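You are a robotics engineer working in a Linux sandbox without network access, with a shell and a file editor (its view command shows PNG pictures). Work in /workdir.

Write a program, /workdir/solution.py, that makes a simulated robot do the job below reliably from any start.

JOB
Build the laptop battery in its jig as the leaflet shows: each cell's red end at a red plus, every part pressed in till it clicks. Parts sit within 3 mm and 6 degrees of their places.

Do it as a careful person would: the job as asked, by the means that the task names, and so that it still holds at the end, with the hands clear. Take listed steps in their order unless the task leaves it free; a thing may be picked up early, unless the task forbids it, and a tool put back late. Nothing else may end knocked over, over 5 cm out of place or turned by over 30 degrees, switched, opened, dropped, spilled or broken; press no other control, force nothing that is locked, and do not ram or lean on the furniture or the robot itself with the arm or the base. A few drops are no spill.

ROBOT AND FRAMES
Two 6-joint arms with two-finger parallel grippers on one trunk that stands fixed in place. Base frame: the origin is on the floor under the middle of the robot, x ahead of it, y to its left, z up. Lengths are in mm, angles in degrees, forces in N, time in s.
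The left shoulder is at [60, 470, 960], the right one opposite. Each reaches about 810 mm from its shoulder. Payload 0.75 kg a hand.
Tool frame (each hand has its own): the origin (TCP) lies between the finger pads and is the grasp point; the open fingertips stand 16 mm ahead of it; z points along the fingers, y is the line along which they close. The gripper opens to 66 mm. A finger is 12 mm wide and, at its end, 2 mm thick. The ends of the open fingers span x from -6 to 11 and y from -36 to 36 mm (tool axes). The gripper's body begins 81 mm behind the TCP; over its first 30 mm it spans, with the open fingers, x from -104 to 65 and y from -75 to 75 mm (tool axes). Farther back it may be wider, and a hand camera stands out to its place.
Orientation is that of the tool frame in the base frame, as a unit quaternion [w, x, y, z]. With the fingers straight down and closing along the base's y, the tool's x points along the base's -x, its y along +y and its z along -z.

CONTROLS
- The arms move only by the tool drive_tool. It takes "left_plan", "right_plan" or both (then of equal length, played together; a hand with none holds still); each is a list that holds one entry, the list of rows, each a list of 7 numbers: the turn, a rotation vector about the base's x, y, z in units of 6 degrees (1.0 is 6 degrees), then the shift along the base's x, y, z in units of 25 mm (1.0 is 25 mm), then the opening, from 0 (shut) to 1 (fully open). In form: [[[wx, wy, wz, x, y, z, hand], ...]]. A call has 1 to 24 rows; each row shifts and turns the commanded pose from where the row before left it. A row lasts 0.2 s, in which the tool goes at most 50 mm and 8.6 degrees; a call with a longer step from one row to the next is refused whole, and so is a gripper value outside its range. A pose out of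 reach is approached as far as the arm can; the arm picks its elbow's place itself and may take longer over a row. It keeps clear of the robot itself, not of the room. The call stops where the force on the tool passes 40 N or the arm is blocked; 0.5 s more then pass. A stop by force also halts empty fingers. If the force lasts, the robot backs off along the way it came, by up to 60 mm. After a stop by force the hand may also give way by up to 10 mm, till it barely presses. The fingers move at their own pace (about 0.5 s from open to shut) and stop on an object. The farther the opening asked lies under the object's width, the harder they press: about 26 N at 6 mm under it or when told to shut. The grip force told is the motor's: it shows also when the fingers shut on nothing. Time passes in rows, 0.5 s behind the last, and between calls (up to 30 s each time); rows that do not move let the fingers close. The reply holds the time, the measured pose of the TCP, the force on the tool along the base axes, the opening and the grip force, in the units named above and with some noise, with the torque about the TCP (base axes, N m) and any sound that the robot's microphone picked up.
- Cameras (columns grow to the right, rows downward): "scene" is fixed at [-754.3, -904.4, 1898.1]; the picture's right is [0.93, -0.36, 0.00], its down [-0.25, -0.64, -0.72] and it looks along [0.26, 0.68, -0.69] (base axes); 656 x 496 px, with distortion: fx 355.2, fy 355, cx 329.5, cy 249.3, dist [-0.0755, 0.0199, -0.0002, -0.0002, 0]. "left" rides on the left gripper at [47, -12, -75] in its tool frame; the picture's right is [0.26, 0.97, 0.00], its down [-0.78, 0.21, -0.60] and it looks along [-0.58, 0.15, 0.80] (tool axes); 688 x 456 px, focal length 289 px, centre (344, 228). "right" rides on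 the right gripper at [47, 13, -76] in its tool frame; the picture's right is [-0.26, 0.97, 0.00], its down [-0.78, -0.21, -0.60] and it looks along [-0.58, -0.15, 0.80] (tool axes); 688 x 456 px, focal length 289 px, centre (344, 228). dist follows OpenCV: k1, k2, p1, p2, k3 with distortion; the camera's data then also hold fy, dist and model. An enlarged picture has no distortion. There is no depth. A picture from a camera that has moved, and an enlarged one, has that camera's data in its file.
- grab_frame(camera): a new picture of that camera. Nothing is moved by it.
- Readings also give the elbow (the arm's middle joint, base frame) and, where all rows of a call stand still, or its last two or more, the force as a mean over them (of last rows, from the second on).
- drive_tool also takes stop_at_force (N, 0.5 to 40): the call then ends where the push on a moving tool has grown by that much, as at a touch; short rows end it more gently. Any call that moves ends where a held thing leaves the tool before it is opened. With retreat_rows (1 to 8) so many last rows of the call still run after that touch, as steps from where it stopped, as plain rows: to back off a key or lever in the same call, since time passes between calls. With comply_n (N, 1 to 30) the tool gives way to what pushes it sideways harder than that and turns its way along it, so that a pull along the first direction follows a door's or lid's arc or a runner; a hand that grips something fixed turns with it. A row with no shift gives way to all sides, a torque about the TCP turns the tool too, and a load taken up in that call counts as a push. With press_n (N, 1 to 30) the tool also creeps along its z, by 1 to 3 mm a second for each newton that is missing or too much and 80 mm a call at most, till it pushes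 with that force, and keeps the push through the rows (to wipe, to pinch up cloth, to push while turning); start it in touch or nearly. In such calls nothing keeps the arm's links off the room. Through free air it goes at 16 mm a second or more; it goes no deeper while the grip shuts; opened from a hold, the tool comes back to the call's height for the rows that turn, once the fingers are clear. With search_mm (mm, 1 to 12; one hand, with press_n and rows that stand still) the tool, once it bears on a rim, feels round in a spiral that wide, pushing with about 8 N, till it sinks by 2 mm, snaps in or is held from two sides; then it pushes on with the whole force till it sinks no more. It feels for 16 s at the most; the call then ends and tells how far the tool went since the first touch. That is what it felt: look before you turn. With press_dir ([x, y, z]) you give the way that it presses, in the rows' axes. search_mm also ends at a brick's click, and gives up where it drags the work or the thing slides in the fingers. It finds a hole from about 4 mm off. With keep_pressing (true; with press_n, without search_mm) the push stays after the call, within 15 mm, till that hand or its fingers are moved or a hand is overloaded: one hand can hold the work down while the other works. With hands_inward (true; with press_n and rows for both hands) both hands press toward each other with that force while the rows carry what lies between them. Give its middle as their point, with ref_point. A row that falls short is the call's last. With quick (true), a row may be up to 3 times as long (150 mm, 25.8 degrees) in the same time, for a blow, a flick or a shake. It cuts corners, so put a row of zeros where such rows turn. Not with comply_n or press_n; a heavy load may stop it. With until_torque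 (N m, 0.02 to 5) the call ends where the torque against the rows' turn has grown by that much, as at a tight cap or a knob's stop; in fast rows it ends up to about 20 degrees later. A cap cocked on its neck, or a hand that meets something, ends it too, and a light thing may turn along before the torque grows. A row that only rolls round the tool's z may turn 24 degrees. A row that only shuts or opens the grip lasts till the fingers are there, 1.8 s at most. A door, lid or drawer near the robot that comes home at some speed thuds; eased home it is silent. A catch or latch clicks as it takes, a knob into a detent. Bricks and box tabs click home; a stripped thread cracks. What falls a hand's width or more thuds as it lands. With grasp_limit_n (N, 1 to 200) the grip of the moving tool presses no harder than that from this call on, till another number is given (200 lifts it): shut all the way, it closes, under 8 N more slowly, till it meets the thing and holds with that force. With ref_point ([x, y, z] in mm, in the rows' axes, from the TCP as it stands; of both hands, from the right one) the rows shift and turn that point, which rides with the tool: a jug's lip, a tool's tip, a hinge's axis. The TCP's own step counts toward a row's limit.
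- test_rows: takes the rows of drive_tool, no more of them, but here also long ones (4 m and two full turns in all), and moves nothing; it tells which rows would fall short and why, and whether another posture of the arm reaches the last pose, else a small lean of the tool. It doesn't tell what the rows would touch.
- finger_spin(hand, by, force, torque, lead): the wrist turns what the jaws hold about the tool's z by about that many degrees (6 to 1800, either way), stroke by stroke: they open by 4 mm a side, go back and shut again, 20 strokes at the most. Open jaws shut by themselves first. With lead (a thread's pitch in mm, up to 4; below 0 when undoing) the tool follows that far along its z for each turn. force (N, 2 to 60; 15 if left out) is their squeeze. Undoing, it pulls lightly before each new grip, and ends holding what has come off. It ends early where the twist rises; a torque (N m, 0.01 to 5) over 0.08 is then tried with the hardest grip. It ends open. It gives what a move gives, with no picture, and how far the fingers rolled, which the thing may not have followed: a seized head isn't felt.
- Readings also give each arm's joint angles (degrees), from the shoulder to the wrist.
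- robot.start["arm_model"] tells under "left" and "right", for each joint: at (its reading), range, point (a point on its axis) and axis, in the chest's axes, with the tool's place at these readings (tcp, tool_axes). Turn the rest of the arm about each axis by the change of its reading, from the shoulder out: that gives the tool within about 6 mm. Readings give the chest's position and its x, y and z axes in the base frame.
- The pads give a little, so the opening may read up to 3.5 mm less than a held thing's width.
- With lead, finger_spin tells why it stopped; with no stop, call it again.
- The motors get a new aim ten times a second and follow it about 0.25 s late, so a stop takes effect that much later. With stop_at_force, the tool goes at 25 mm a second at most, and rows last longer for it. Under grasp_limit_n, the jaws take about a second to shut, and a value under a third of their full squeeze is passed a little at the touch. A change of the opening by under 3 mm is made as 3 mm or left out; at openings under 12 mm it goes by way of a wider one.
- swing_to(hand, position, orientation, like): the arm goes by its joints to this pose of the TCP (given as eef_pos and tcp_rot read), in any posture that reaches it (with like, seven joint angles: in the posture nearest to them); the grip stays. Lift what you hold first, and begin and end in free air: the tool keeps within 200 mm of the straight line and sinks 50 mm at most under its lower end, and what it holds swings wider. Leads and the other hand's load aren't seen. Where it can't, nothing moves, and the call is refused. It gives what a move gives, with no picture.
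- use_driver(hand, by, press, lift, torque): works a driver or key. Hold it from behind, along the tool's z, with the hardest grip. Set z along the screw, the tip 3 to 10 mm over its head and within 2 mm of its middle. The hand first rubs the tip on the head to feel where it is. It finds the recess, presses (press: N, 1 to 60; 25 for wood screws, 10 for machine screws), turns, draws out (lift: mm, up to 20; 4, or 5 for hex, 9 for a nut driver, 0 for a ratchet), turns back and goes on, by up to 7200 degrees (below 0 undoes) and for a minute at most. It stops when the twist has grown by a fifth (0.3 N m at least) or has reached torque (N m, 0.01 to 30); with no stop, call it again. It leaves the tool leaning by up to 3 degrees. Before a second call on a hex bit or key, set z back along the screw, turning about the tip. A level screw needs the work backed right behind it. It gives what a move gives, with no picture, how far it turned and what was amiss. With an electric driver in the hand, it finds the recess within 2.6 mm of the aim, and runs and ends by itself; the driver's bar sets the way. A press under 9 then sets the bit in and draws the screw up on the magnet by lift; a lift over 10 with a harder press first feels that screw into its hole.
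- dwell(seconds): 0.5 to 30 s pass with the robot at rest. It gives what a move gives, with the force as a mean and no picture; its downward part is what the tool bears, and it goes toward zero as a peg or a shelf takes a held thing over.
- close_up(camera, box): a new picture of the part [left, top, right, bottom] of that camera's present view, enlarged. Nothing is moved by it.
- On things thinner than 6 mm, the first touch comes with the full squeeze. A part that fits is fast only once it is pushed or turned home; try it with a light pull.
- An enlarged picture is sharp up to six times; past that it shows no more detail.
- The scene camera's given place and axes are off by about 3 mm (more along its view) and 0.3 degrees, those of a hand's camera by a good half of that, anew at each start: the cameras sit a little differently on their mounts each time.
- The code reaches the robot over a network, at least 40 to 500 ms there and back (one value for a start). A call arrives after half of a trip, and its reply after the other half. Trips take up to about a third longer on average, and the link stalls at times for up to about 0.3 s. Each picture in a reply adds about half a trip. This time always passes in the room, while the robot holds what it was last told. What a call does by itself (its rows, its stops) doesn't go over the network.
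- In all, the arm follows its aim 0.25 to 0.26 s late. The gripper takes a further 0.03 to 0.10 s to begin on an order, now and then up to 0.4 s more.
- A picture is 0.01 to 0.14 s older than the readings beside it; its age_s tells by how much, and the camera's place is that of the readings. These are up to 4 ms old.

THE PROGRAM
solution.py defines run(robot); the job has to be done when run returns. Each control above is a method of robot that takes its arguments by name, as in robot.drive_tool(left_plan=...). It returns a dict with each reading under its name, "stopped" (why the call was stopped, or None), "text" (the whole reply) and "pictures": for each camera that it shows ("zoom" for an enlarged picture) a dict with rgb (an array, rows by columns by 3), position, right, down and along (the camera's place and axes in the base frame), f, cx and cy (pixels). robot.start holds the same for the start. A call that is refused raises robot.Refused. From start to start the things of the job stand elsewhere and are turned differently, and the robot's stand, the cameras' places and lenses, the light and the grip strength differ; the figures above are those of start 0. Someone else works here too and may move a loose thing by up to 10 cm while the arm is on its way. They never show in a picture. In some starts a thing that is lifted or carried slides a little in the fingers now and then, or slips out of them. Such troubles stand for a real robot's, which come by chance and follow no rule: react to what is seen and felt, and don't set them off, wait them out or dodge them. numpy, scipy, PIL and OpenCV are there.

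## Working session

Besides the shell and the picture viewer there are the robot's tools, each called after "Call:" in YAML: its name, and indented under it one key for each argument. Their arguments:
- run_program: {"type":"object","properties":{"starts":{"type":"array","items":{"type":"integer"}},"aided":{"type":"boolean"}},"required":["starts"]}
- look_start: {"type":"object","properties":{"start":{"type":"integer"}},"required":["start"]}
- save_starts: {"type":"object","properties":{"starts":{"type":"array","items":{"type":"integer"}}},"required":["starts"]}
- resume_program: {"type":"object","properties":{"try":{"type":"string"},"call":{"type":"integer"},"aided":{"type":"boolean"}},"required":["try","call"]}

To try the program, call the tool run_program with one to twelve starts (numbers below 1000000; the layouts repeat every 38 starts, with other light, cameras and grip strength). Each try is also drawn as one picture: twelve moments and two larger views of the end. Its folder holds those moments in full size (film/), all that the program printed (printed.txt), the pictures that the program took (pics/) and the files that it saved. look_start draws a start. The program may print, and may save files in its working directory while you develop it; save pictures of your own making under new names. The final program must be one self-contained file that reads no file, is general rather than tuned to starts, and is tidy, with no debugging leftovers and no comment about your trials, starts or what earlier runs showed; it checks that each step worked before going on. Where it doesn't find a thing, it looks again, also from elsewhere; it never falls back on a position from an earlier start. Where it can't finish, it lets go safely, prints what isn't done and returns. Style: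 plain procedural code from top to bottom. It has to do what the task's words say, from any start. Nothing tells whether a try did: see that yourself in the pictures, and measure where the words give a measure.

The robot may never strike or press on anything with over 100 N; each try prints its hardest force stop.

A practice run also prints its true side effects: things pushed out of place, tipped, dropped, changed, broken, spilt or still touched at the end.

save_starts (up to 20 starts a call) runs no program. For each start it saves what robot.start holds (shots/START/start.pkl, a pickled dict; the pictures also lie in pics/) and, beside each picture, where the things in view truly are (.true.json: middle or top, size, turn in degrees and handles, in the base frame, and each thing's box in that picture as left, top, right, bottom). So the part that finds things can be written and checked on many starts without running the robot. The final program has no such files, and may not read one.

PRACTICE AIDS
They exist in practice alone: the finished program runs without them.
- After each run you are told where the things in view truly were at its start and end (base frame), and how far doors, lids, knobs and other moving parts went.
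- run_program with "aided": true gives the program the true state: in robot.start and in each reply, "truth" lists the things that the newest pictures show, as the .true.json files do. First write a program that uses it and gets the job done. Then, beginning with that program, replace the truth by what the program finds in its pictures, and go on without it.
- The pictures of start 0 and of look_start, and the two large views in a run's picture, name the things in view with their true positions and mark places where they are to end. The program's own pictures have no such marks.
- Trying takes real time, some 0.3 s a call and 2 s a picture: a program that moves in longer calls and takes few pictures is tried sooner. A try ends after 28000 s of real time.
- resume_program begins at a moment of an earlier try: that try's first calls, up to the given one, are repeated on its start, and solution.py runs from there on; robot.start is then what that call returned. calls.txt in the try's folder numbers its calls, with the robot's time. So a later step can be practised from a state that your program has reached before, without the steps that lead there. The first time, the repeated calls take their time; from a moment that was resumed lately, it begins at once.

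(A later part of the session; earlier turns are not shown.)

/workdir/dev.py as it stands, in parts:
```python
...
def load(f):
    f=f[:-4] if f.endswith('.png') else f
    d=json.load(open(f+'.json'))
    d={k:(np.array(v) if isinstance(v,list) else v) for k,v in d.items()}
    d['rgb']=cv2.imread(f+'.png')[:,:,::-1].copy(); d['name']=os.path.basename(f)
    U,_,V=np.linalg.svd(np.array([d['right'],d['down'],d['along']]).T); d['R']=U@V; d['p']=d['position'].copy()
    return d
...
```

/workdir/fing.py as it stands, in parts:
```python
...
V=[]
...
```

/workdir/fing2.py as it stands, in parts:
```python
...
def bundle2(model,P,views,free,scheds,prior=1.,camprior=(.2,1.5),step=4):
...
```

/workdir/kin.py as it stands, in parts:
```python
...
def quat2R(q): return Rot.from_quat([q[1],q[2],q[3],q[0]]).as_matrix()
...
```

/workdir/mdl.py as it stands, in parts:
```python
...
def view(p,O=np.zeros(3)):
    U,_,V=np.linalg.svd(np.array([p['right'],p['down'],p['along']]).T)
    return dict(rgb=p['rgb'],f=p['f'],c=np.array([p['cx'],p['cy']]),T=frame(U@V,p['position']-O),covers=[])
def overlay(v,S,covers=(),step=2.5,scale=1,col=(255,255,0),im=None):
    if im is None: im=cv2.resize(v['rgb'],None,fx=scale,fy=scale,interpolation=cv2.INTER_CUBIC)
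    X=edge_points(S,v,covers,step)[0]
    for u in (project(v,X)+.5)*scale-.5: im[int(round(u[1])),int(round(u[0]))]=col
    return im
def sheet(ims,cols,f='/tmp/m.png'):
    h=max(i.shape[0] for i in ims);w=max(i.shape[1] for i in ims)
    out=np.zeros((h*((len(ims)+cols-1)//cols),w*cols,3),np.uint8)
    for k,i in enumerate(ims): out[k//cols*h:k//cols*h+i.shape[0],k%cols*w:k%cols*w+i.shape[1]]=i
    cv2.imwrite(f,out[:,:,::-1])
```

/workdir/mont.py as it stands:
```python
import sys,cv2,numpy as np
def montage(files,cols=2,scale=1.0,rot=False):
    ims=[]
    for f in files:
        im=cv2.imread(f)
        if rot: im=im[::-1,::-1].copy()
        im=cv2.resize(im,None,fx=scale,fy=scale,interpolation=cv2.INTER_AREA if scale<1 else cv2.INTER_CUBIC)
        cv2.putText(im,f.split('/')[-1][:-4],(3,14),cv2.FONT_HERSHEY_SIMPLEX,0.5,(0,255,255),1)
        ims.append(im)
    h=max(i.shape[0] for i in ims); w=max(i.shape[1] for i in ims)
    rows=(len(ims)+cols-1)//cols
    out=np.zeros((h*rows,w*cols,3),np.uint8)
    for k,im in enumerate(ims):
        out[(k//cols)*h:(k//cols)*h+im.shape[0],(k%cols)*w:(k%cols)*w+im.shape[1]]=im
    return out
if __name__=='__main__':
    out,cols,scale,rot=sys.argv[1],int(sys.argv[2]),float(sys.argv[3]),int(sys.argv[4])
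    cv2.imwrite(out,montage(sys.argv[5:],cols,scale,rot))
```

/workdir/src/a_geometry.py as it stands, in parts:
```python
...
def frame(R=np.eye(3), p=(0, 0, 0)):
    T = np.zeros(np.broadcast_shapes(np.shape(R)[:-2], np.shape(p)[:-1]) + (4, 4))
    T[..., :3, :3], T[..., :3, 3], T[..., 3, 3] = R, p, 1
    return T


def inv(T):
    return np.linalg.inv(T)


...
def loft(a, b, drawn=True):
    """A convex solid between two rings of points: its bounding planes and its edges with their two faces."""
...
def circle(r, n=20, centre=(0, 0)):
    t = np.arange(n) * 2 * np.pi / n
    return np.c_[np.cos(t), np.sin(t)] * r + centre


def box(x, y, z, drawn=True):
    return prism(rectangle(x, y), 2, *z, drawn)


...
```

View /tmp/m.png

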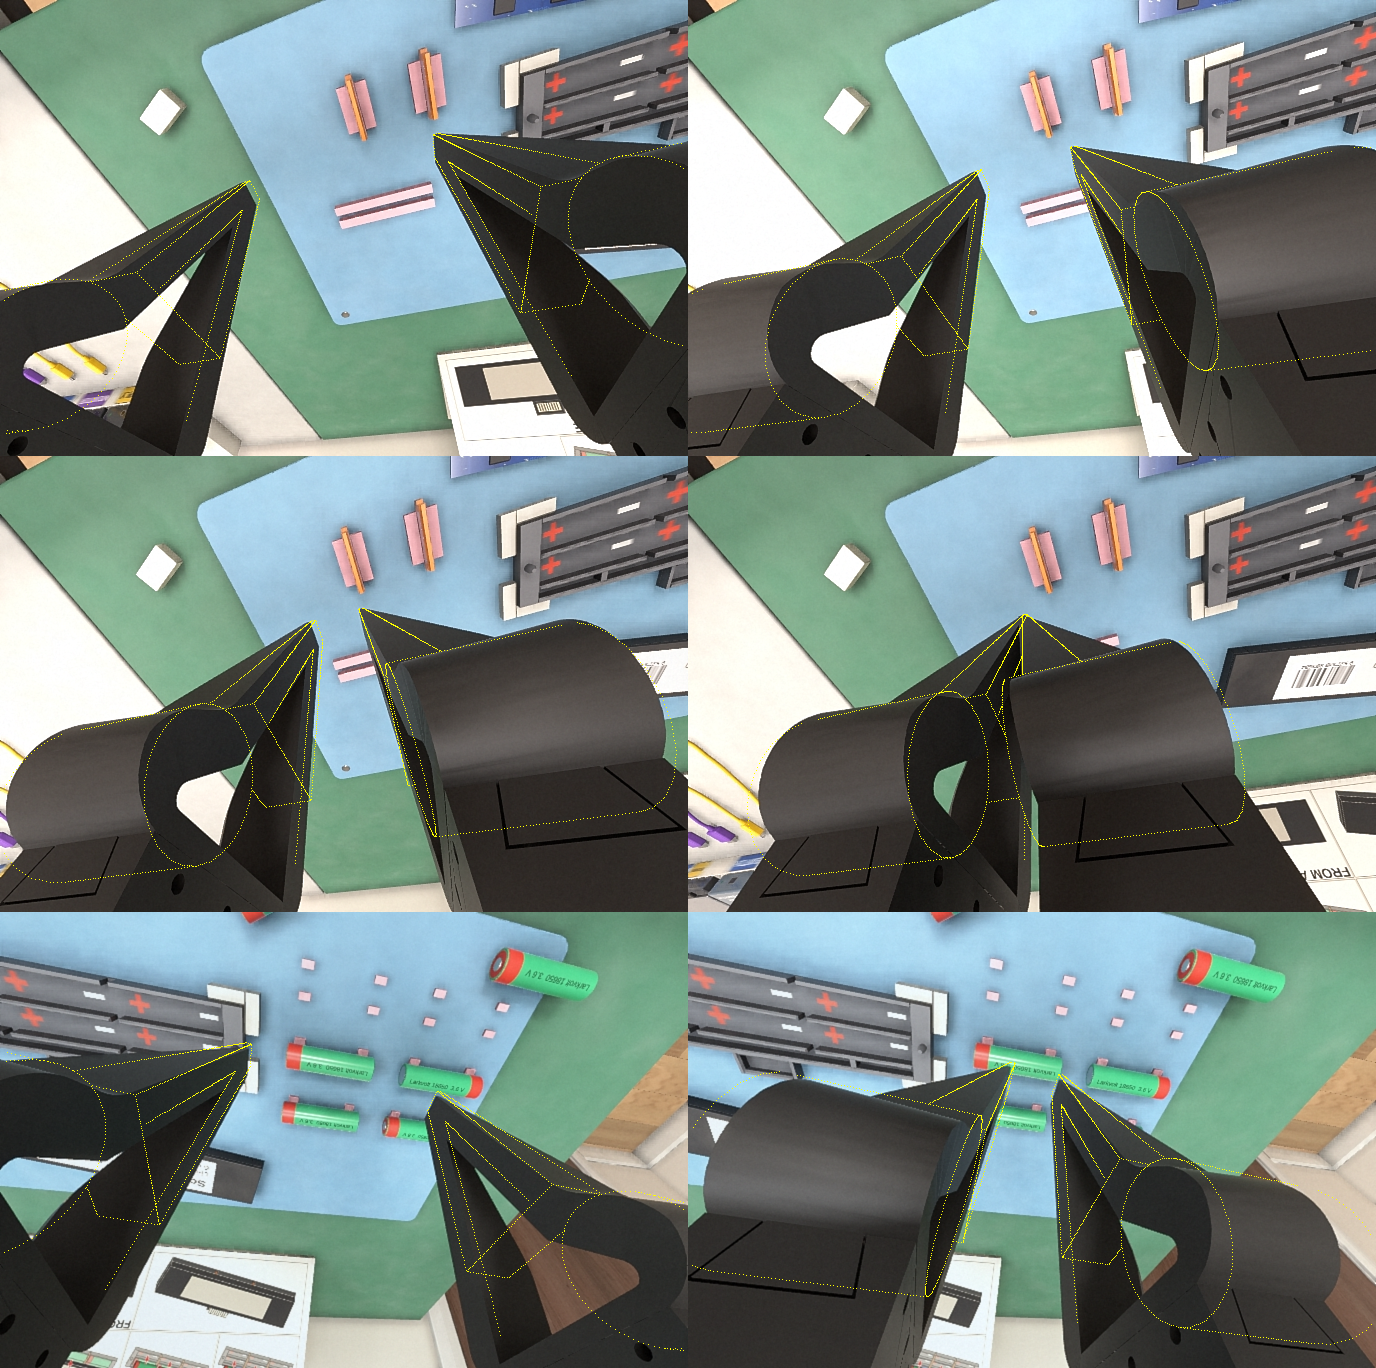

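```bash
cd /workdir && cat > fing3.py <<'E'
from fing2 import *
P0=dict(y0=-.9,k=.08,t=1.0,zt=16,xf=11,xb=3.5,xn=22,yo=23,xk=-16,xh=21,zh=-53,rh=10,yh=24,xm=19)
def model(P,w):
    p=type('o',(),P); S=[]; zn=-50
    for s in (-1,1):
        Y=lambda z,o=0: s*(w/2+p.y0+p.k*(16-z)+o)
        a=[(p.xb,Y(p.zt),p.zt),(p.xf,Y(p.zt),p.zt),(p.xf,Y(p.zt,p.t),p.zt),(p.xb,Y(p.zt,p.t),p.zt)]
        b=[(p.xk,Y(zn),zn),(p.xn,Y(zn),zn),(p.xn,s*(w/2+p.yo),zn),(p.xk,s*(w/2+p.yo),zn)]
        L=loft(a,b); L['edges']=L['edges'][[0,1,2,8,10]]; S.append(L)
        c=circle(p.rh,28,(p.xh,p.zh))
        L=loft([(x,Y(z),z) for x,z in c],[(x,s*(w/2+p.yh),z) for x,z in c]); E=L['edges']; i=np.arange(84)
        L['edges']=E[(i>=28)&(i%28<9)]; S.append(L)
    return S
if __name__=='__main__':
    P=dict(P0)
    P,t,D=bundle2(model,P,V,['yo'],[(14,7)]*6)
    fr=[k for k in P if k not in('xm','t','zt')]
    P,t,D=bundle2(model,P,V,fr,[(12,5)]*8+[(8,3)]*6+[(5,1.5)]*8)
    print({k:round(float(x),2) for k,x in P.items()},t)
    d=np.array(list(D.values())); d[:,:3]=np.degrees(d[:,:3]); print(d[:8]); print(d[0::2].mean(0),d[1::2].mean(0),d.std(0))
    pickle.dump((P,D),open('fing3.pkl','wb'))
    sheet([overlay(V[i],model(P,V[i]['w']),step=4) for i in (0,2,3,4,5,8)],2)
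E
time python fing3.py
```

```text
{'y0': -0.01, 'k': 0.09, 't': 1.0, 'zt': 16.0, 'xf': 9.74, 'xb': -0.32, 'xn': 23.56, 'yo': 27.48, 'xk': -22.8, 'xh': 26.54, 'zh': -48.74, 'rh': 2.35, 'yh': 23.9, 'xm': 19.0} [0.89 0.89 0.86 0.85 0.81 0.88 0.87 0.87 0.85 0.82 0.88 0.86 0.84 0.83 0.77 0.84 0.82 0.81 0.75 0.62 0.9  0.89 0.9  0.89 0.89 0.9  0.9  0.9  0.9  0.89 0.9  0.9  0.89 0.9  0.9  0.88 0.9  0.9  0.9
 0.89 0.9  0.89 0.9  0.89 0.9  0.9  0.89 0.9  0.9  0.89 0.89 0.9  0.89 0.9  0.9  0.9  0.9  0.89 0.89 0.9 ]
[[ 0.33 -0.02  0.1   1.63 -0.36 -0.8 ]
 [-0.04 -0.16  0.   -0.52 -0.14  1.08]
 [ 0.19 -0.47 -0.23 -0.94  1.4  -0.81]
 [ 0.01 -1.23  1.09 -0.81  3.23  1.92]
 [ 0.22  0.16 -0.08  0.89 -1.58 -0.59]
 [-0.05 -0.08  0.15 -2.69  0.39  1.82]
 [ 0.03 -0.03 -0.09  0.19  1.19 -2.68]
 [-0.1  -0.05  0.14  0.36  0.72  0.66]]
[ 0.07  0.03 -0.1   0.39  0.06 -1.13] [ 0.02 -0.04  0.07 -0.41  0.7   0.3 ] [0.09 0.23 0.2  1.55 1.25 1.65]
real	0m7.777s
user	0m14.852s
sys	0m0.347s
```

View /tmp/m.png

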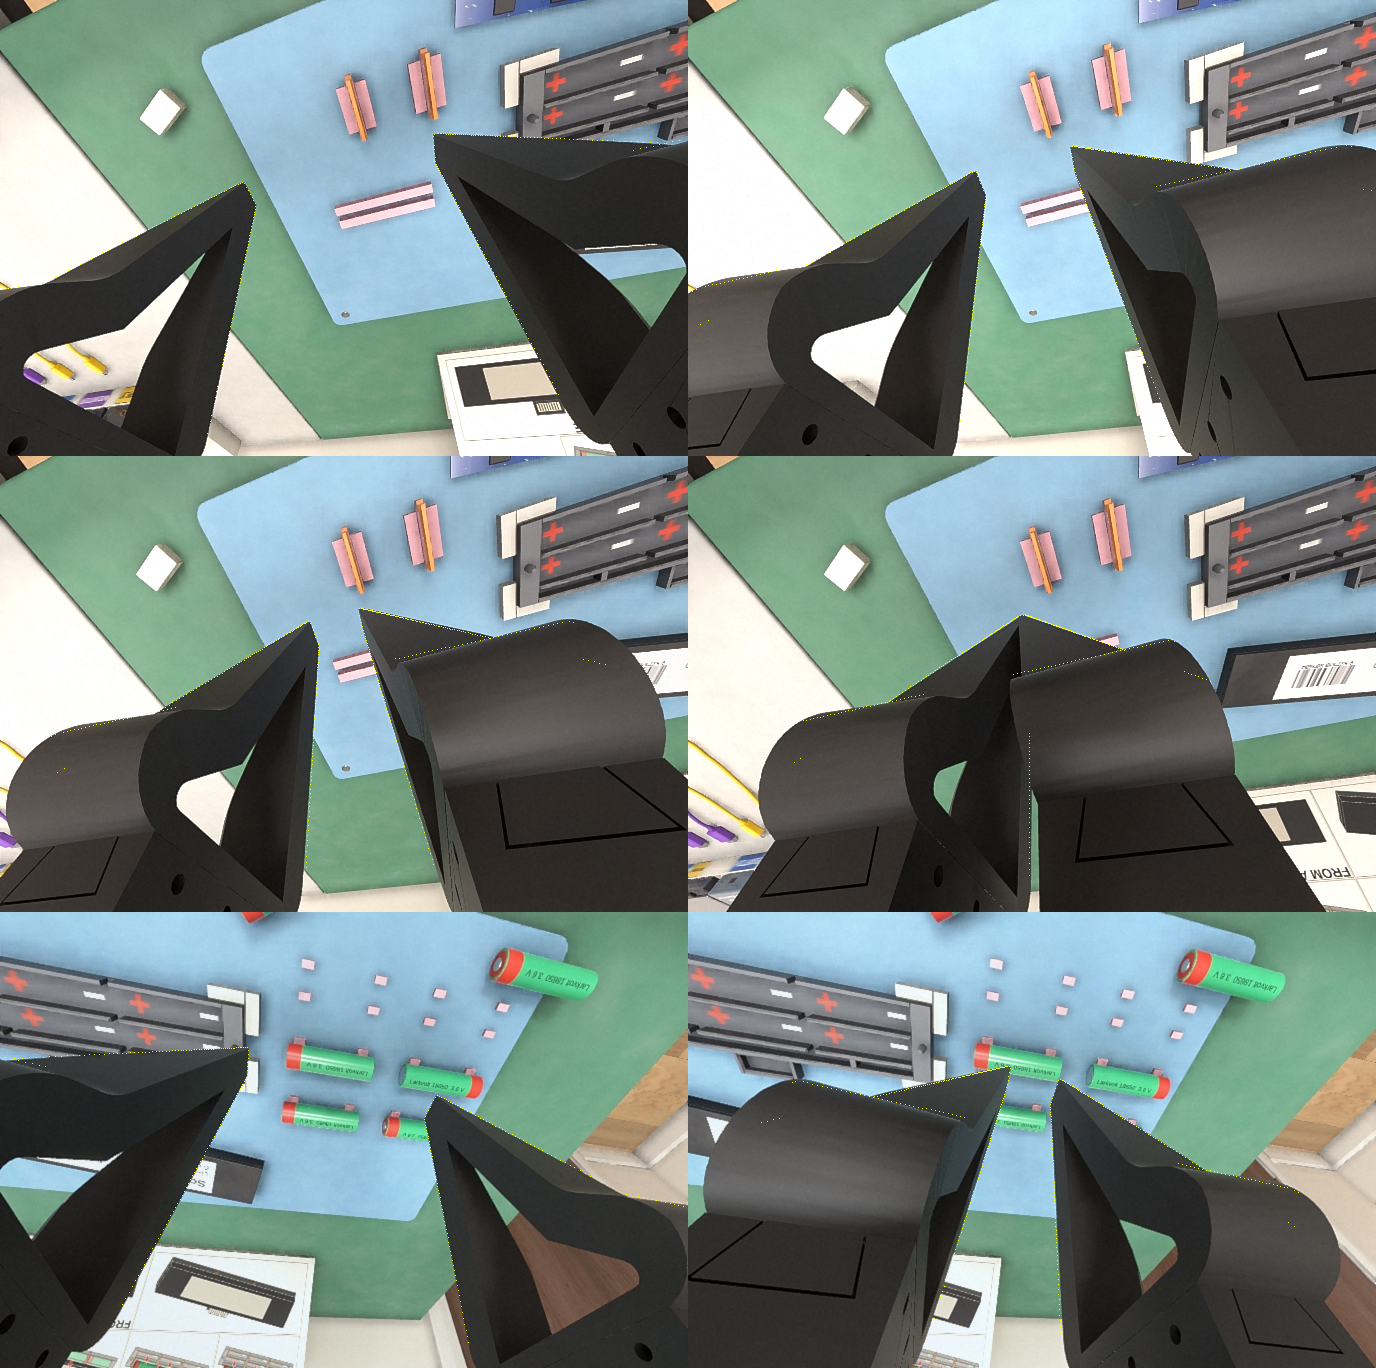

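```bash
cd /workdir && cat > fing4.py <<'E'
from fing2 import *
P0={'y0': -0.01, 'k': 0.09, 't': 1.0, 'zt': 16.0,'zb':16., 'xf': 9.74, 'xb': -0.32, 'xn': 23.56, 'yo': 27.48, 'xk': -22.8, 'xh': 20, 'zh': -54, 'rh': 10.5, 'yh': 24}
def model(P,w,hump=False):
    p=type('o',(),P); S=[]; zn=-50
    for s in (-1,1):
        Y=lambda z,o=0: s*(w/2+p.y0+p.k*(16-z)+o)
        a=[(p.xb,Y(p.zb),p.zb),(p.xf,Y(p.zt),p.zt),(p.xf,Y(p.zt,p.t),p.zt),(p.xb,Y(p.zb,p.t),p.zb)]
        b=[(p.xk,Y(zn),zn),(p.xn,Y(zn),zn),(p.xn,s*(w/2+p.yo),zn),(p.xk,s*(w/2+p.yo),zn)]
        L=loft(a,b); L['edges']=L['edges'][[0,1,2,8,10] if not hump else []]; S.append(L)
        c=circle(p.rh,28,(p.xh,p.zh))
        L=loft([(x,Y(z),z) for x,z in c],[(x,s*(w/2+p.yh),z) for x,z in c]); E=L['edges']; i=np.arange(84)
        L['edges']=E[(i>=28)&((i%28<9)|(i%28>24))&hump]; S.append(L)
    return S
if __name__=='__main__':
    P=dict(P0)
    P,t,D=bundle2(model,P,V,[],[(14,7)]*6)
    fr=['y0','k','xf','xb','xn','yo','xk','zt','zb']
    P,t,D=bundle2(model,P,V,fr,[(12,5)]*4+[(8,3)]*6+[(5,1.5)]*18,prior=.3)
    print({k:round(float(x),2) for k,x in P.items()},t)
    d=np.array(list(D.values())); d[:,:3]=np.degrees(d[:,:3]); print(d[:8]); print(d[0::2].mean(0),d[1::2].mean(0),d.std(0))
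    for v in V: v['T0']=v['T']; v['d']=np.zeros(6)
    P,t,_=bundle2(lambda P,w:model(P,w,True),P,[v for v in V[:20] if v['w']<40],['xh','zh','rh','yh'],[(14,7)]*8+[(8,3)]*6+[(5,1.5)]*8,camprior=(.001,.01))
    print({k:round(float(x),3) for k,x in P.items()},t)
    pickle.dump((P,D),open('fing4.pkl','wb'))
    sheet([overlay(V[i],model(P,V[i]['w'],True),step=4,im=overlay(V[i],model(P,V[i]['w']),step=4)) for i in (0,3,4,18)],2)
E
time python fing4.py
```

```text
{'y0': -0.07, 'k': 0.09, 't': 1.0, 'zt': 15.38, 'zb': 15.56, 'xf': 9.8, 'xb': -0.31, 'xn': 23.17, 'yo': 28.2, 'xk': -22.93, 'xh': 20.0, 'zh': -54.0, 'rh': 10.5, 'yh': 24.0} [0.9  0.91 0.9  0.89 0.88 0.89 0.89 0.9  0.89 0.87 0.89 0.9  0.9  0.89 0.85 0.9  0.9  0.89 0.9  0.87 0.91 0.89 0.9  0.9  0.9  0.91 0.9  0.9  0.9  0.89 0.9  0.9  0.89 0.9  0.9  0.88 0.9  0.9  0.9
 0.89 0.9  0.9  0.9  0.89 0.9  0.9  0.9  0.9  0.91 0.9  0.9  0.9  0.9  0.9  0.91 0.9  0.9  0.9  0.9  0.9 ]
[[ 0.23 -0.02 -0.04  1.64 -0.68 -0.33]
 [ 0.02 -0.08  0.15 -0.56  0.14  1.38]
 [ 0.16 -0.23 -0.18 -1.06  1.43 -1.11]
 [ 0.01 -0.27 -0.09 -2.07  1.67  0.51]
 [ 0.21  0.13 -0.1   0.94 -1.65 -0.1 ]
 [-0.08 -0.04  0.19 -2.69  0.46  2.15]
 [ 0.05 -0.03 -0.13  0.22  1.14 -2.29]
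 [-0.1  -0.06  0.17  0.41  0.78  1.11]]
[ 0.07  0.02 -0.12  0.43  0.01 -0.69] [ 0.02 -0.02  0.04 -0.43  0.69  0.69] [0.08 0.1  0.12 1.59 1.21 1.62]
{'y0': -0.073, 'k': 0.092, 't': 1.0, 'zt': 15.379, 'zb': 15.557, 'xf': 9.802, 'xb': -0.308, 'xn': 23.175, 'yo': 28.203, 'xk': -22.935, 'xh': 19.466, 'zh': -52.911, 'rh': 10.392, 'yh': 23.947} [0.74 0.68 0.7  0.72 0.75 0.74 0.75 0.74 0.69 0.74 0.71 0.74]
real	0m8.314s
user	0m15.312s
sys	0m0.287s
```

View /tmp/m.png

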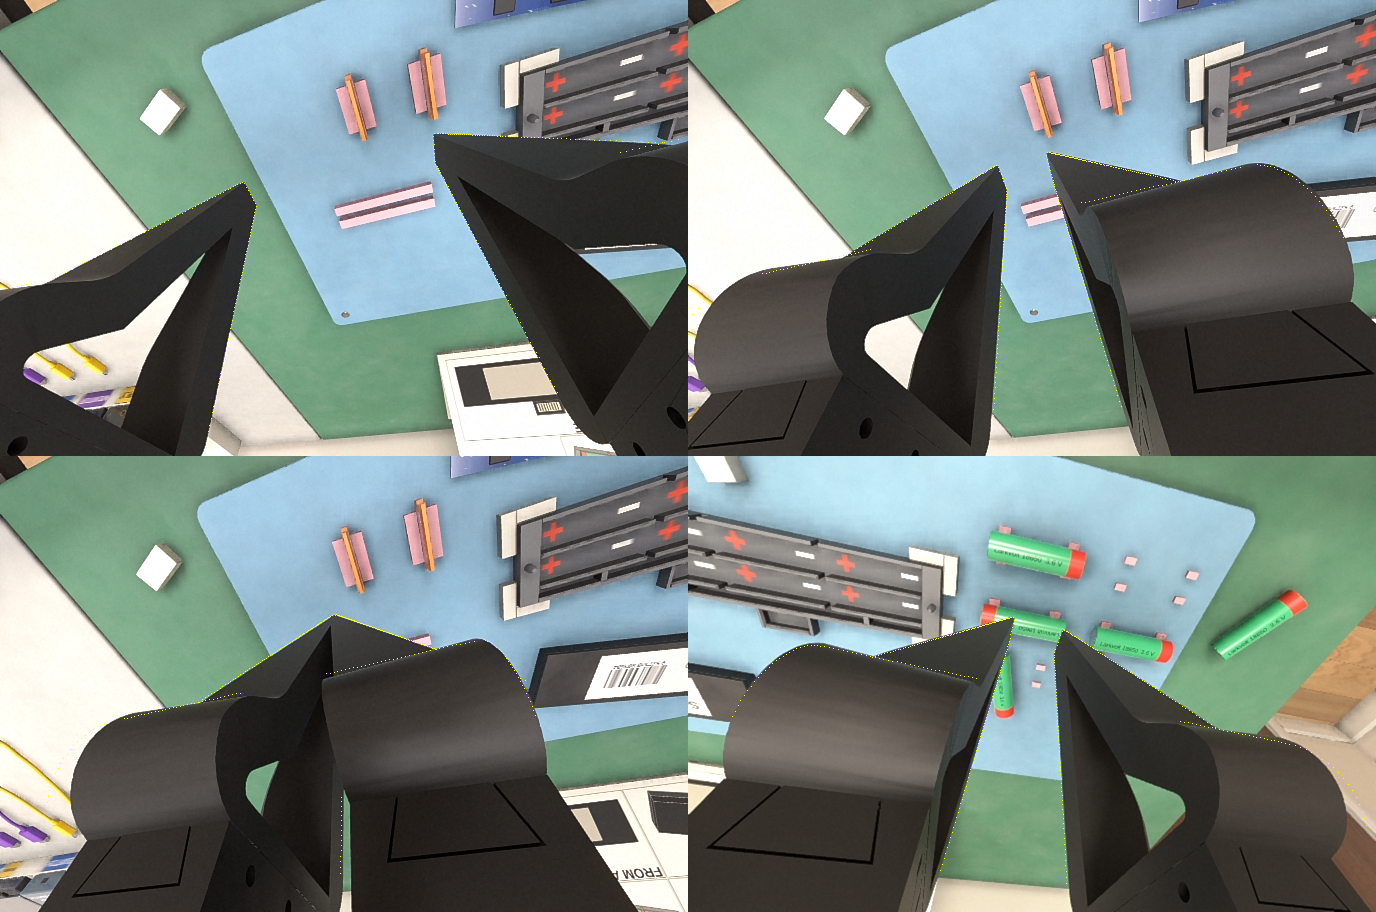

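```bash
cd /workdir
cd runs/006_start7/pics; python ../../../mont.py /tmp/m.png 3 0.8 0 039_zoom.png 044_zoom.png 059_zoom.png 064_zoom.png 069_zoom.png 074_zoom.png 095_zoom.png 099_zoom.png 054_zoom.png
```

```text
(no output)
```

View /tmp/m.png

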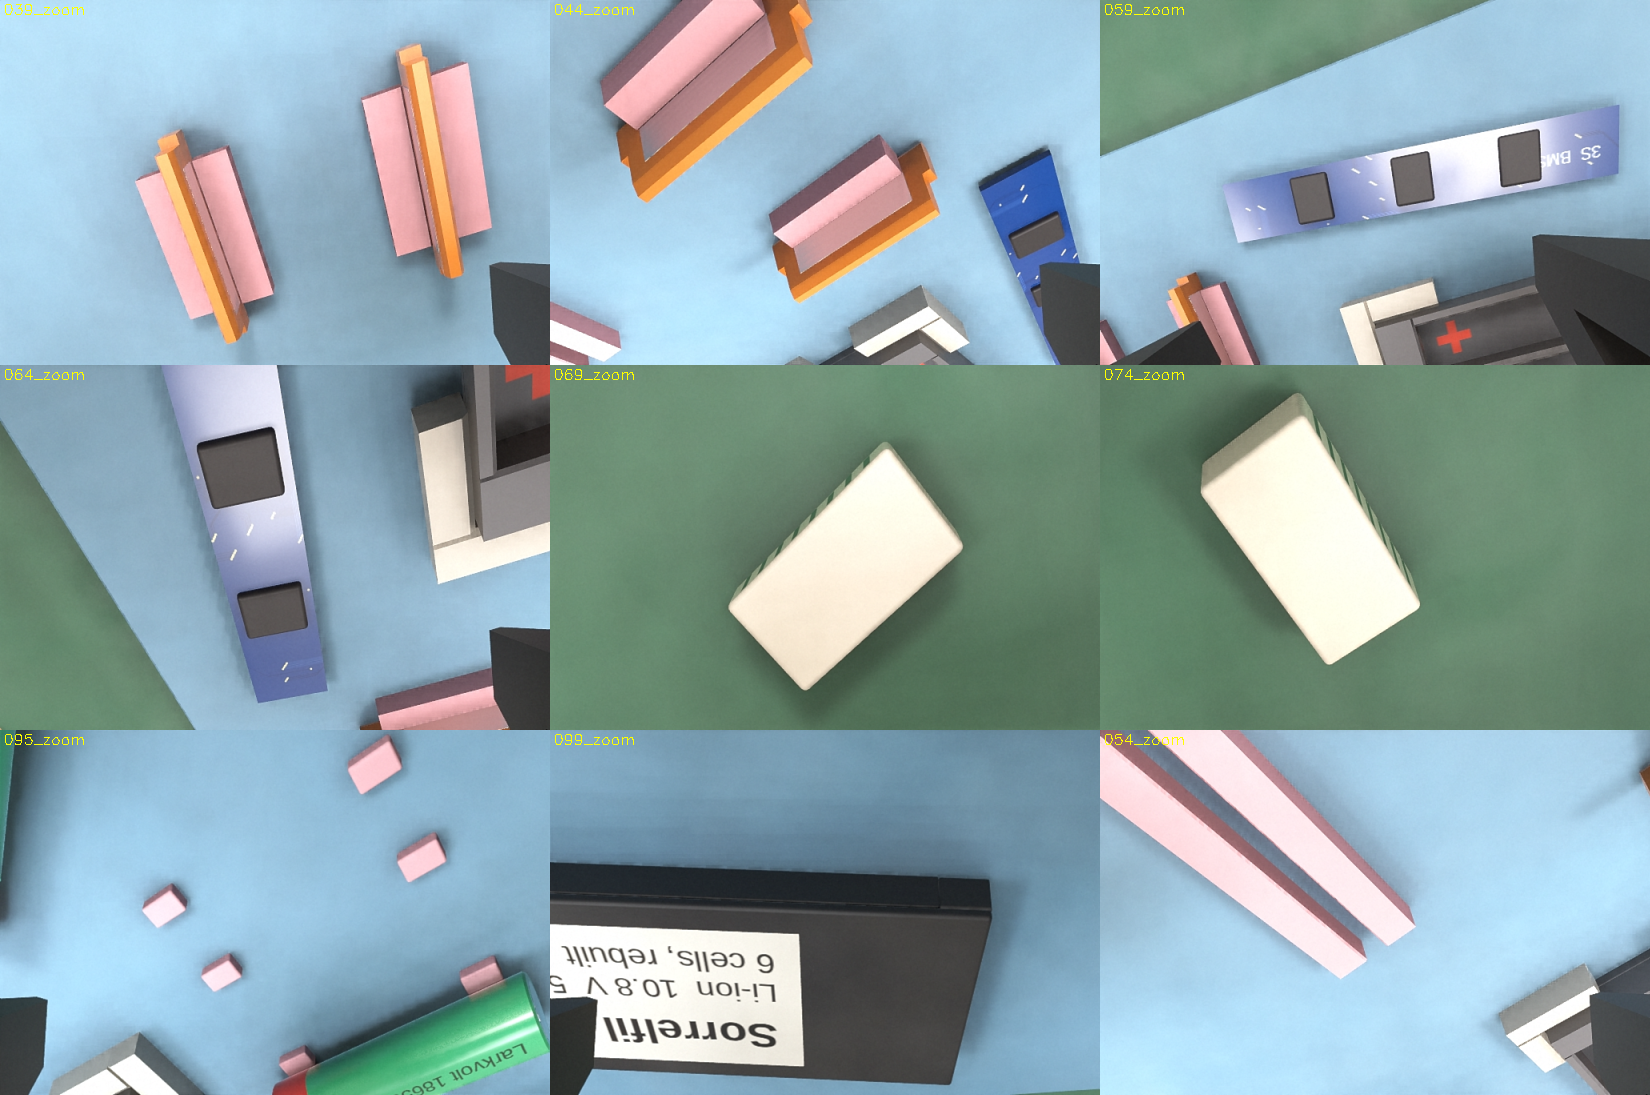

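```bash
cd /workdir && python - <<'E'
import pickle,numpy as np
for s in range(20):
    st=pickle.load(open(f'shots/{s}/start.pkl','rb'))
    print(s,[(sorted(set(st['pictures'][h])-{'rgb','position','right','down','along','f','cx','cy'}),st['pictures'][h]['f'],st['pictures'][h]['cx'],st['pictures'][h]['cy'],st['pictures'][h]['rgb'].shape) for h in('left','right')],st['chest position'],st['left_eef_pos'],st['right_eef_pos']) if s<6 else None
print(st.keys()); print(st['arm_model']['right']['range'])
E
cat runs/008_start7/solution.py | tail -40; cat runs/008_start7/printed.txt | head -20
```

```text
0 [(['age_s'], 288.8, 344.0, 228.0, (456, 688, 3)), (['age_s'], 288.8, 344.0, 228.0, (456, 688, 3))] [0.1, 0.1, 960.2] [367.5, 306.7, 1016.7] [281.5, -58.9, 1035.4]
1 [(['age_s'], 288.8, 344.0, 228.0, (456, 688, 3)), (['age_s'], 288.8, 344.0, 228.0, (456, 688, 3))] [-0.0, -0.0, 959.9] [325.7, 324.3, 1010.5] [285.3, 19.4, 975.5]
2 [(['age_s'], 288.8, 344.0, 228.0, (456, 688, 3)), (['age_s'], 288.8, 344.0, 228.0, (456, 688, 3))] [0.1, 0.2, 959.8] [395.6, 131.6, 954.6] [359.1, -213.3, 1045.7]
3 [(['age_s'], 288.8, 344.0, 228.0, (456, 688, 3)), (['age_s'], 288.8, 344.0, 228.0, (456, 688, 3))] [0.0, 0.1, 960.0] [334.2, 116.0, 1008.1] [348.6, -230.2, 1049.9]
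4 [(['age_s'], 288.8, 344.0, 228.0, (456, 688, 3)), (['age_s'], 288.8, 344.0, 228.0, (456, 688, 3))] [-0.2, 0.0, 960.0] [285.0, 47.0, 1072.7] [388.3, -227.6, 1030.8]
5 [(['age_s'], 288.8, 344.0, 228.0, (456, 688, 3)), (['age_s'], 288.8, 344.0, 228.0, (456, 688, 3))] [-0.1, 0.1, 960.0] [344.3, 79.4, 994.9] [299.4, -189.1, 1082.9]
dict_keys(['stopped', 'text', 'time_s', 'left_eef_pos', 'left_tcp_rot', 'left_contact_force', 'left_moment', 'left_width', 'left_grip_force', 'left_joint angles', 'left_elbow', 'right_eef_pos', 'right_tcp_rot', 'right_contact_force', 'right_moment', 'right_width', 'right_grip_force', 'right_joint angles', 'right_elbow', 'chest position', 'chest axes', 'pictures', 'arm_model'])
[[-175.0, 175.0], [-104.0, 70.0], [0.0, 0.0], [2.0, 178.0], [-175.0, 175.0], [-105.0, 126.0], [-175.0, 175.0]]
    def rows(h,p,R,n):
        p0,Ra=cmd[h]; w=Rot.from_matrix(R@Ra.T).as_rotvec(degrees=True); cmd[h]=(p,R)
        return [[*(w/6/n).tolist(),*((p-p0)/25/n).tolist(),1]]*n
    def keep(r): return {k:v for k,v in r.items() if k not in('text','truth','pictures')}
    for i in range(70):
        tg={};n=1
        for h in cmd:
            sg=1 if h=='left' else -1
            while True:
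                if i%5==0:
                    p=np.array([rng.uniform(250,600),sg*rng.uniform(130,450),rng.uniform(815,900)])
                    R=(Rot.from_rotvec(np.r_[rng.normal(0,15,2),0],degrees=True)*Rot.from_euler('z',rng.uniform(-50,50),degrees=True)).as_matrix()@R0
                else:
                    k=rng.choice([.3,1])
                    p=cmd[h][0]+rng.normal(0,15*k,3); R=Rot.from_rotvec(rng.normal(0,4*k,3),degrees=True).as_matrix()@cmd[h][1]
                q,e=ik(s['arm_model'][h],p,R)
                if e<1 and q[1]<64 and q[5]>25 and p[2]>805 and p[1]*sg>110 and R[2,2]<-.75: break
            tg[h]=(p,R); n=max(n,int(np.linalg.norm(p-cmd[h][0])/30)+1,int(np.degrees(Rot.from_matrix(R@cmd[h][1].T).magnitude())/6)+1)
        n=min(n,24)
        r=robot.drive_tool(**{h+'_plan':[rows(h,*tg[h],n)] for h in cmd})
        r2=robot.dwell(seconds=0.6)
        r3=robot.dwell(seconds=1.0)
        log.append((dict(cmd),keep(r),keep(r2),keep(r3)))
        if r['stopped']: print(r['text'])
    pickle.dump((s['arm_model'],log),open('log.pkl','wb'))
    robot.swing_to(hand='left',position=[300,300,950],orientation=R2quat(R0))
    for yaw in (0,90,-90,45):
        Rr=Rot.from_euler('z',yaw,degrees=True).as_matrix()@R0
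        robot.swing_to(hand='right',position=[330,-80,880],orientation=R2quat(Rr))
        if yaw==0:
            Rl=Rot.from_euler('xz',[-0,-90],degrees=True).as_matrix()@Rot.from_euler('y',-72,degrees=True).as_matrix()@R0
            try: robot.swing_to(hand='left',position=[330,90,900],orientation=R2quat(Rl))
            except robot.Refused as e: print(e)
        r=robot.dwell(seconds=.5)
        p=robot.grab_frame(camera='left')['pictures']['left']
        d=np.array(r['right_eef_pos'])+[0,0,25]-p['position']; u=p['cx']+p['f']*(d@p['right'])/(d@p['along']);v=p['cy']+p['f']*(d@p['down'])/(d@p['along'])
        v=max(v,76)
        z=robot.close_up(camera='left',box=[u-114,v-76,u+114,v+76])['pictures']['zoom']
        pics.append((keep(r),p,z))
    pickle.dump(pics,open('pics.pkl','wb'))
```

```bash
cd /workdir && cat > t14.py <<'E'
from mdl import *
import pickle,kin
ims=[]
for r,p,z in pickle.load(open('runs/008_start7/pics.pkl','rb')):
    v=view(p); T=frame(kin.quat2R(r['right_tcp_rot']),r['right_eef_pos']); v['T']=inv(T)@v['T']
    S=[box((-104,65),(-75,75),(-111,-81)),box((40,56),(5,21),(-84,-68))]
    ims.append(overlay(v,S,step=4))
sheet(ims,2)
E
python t14.py
```

```text
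(no output)
```

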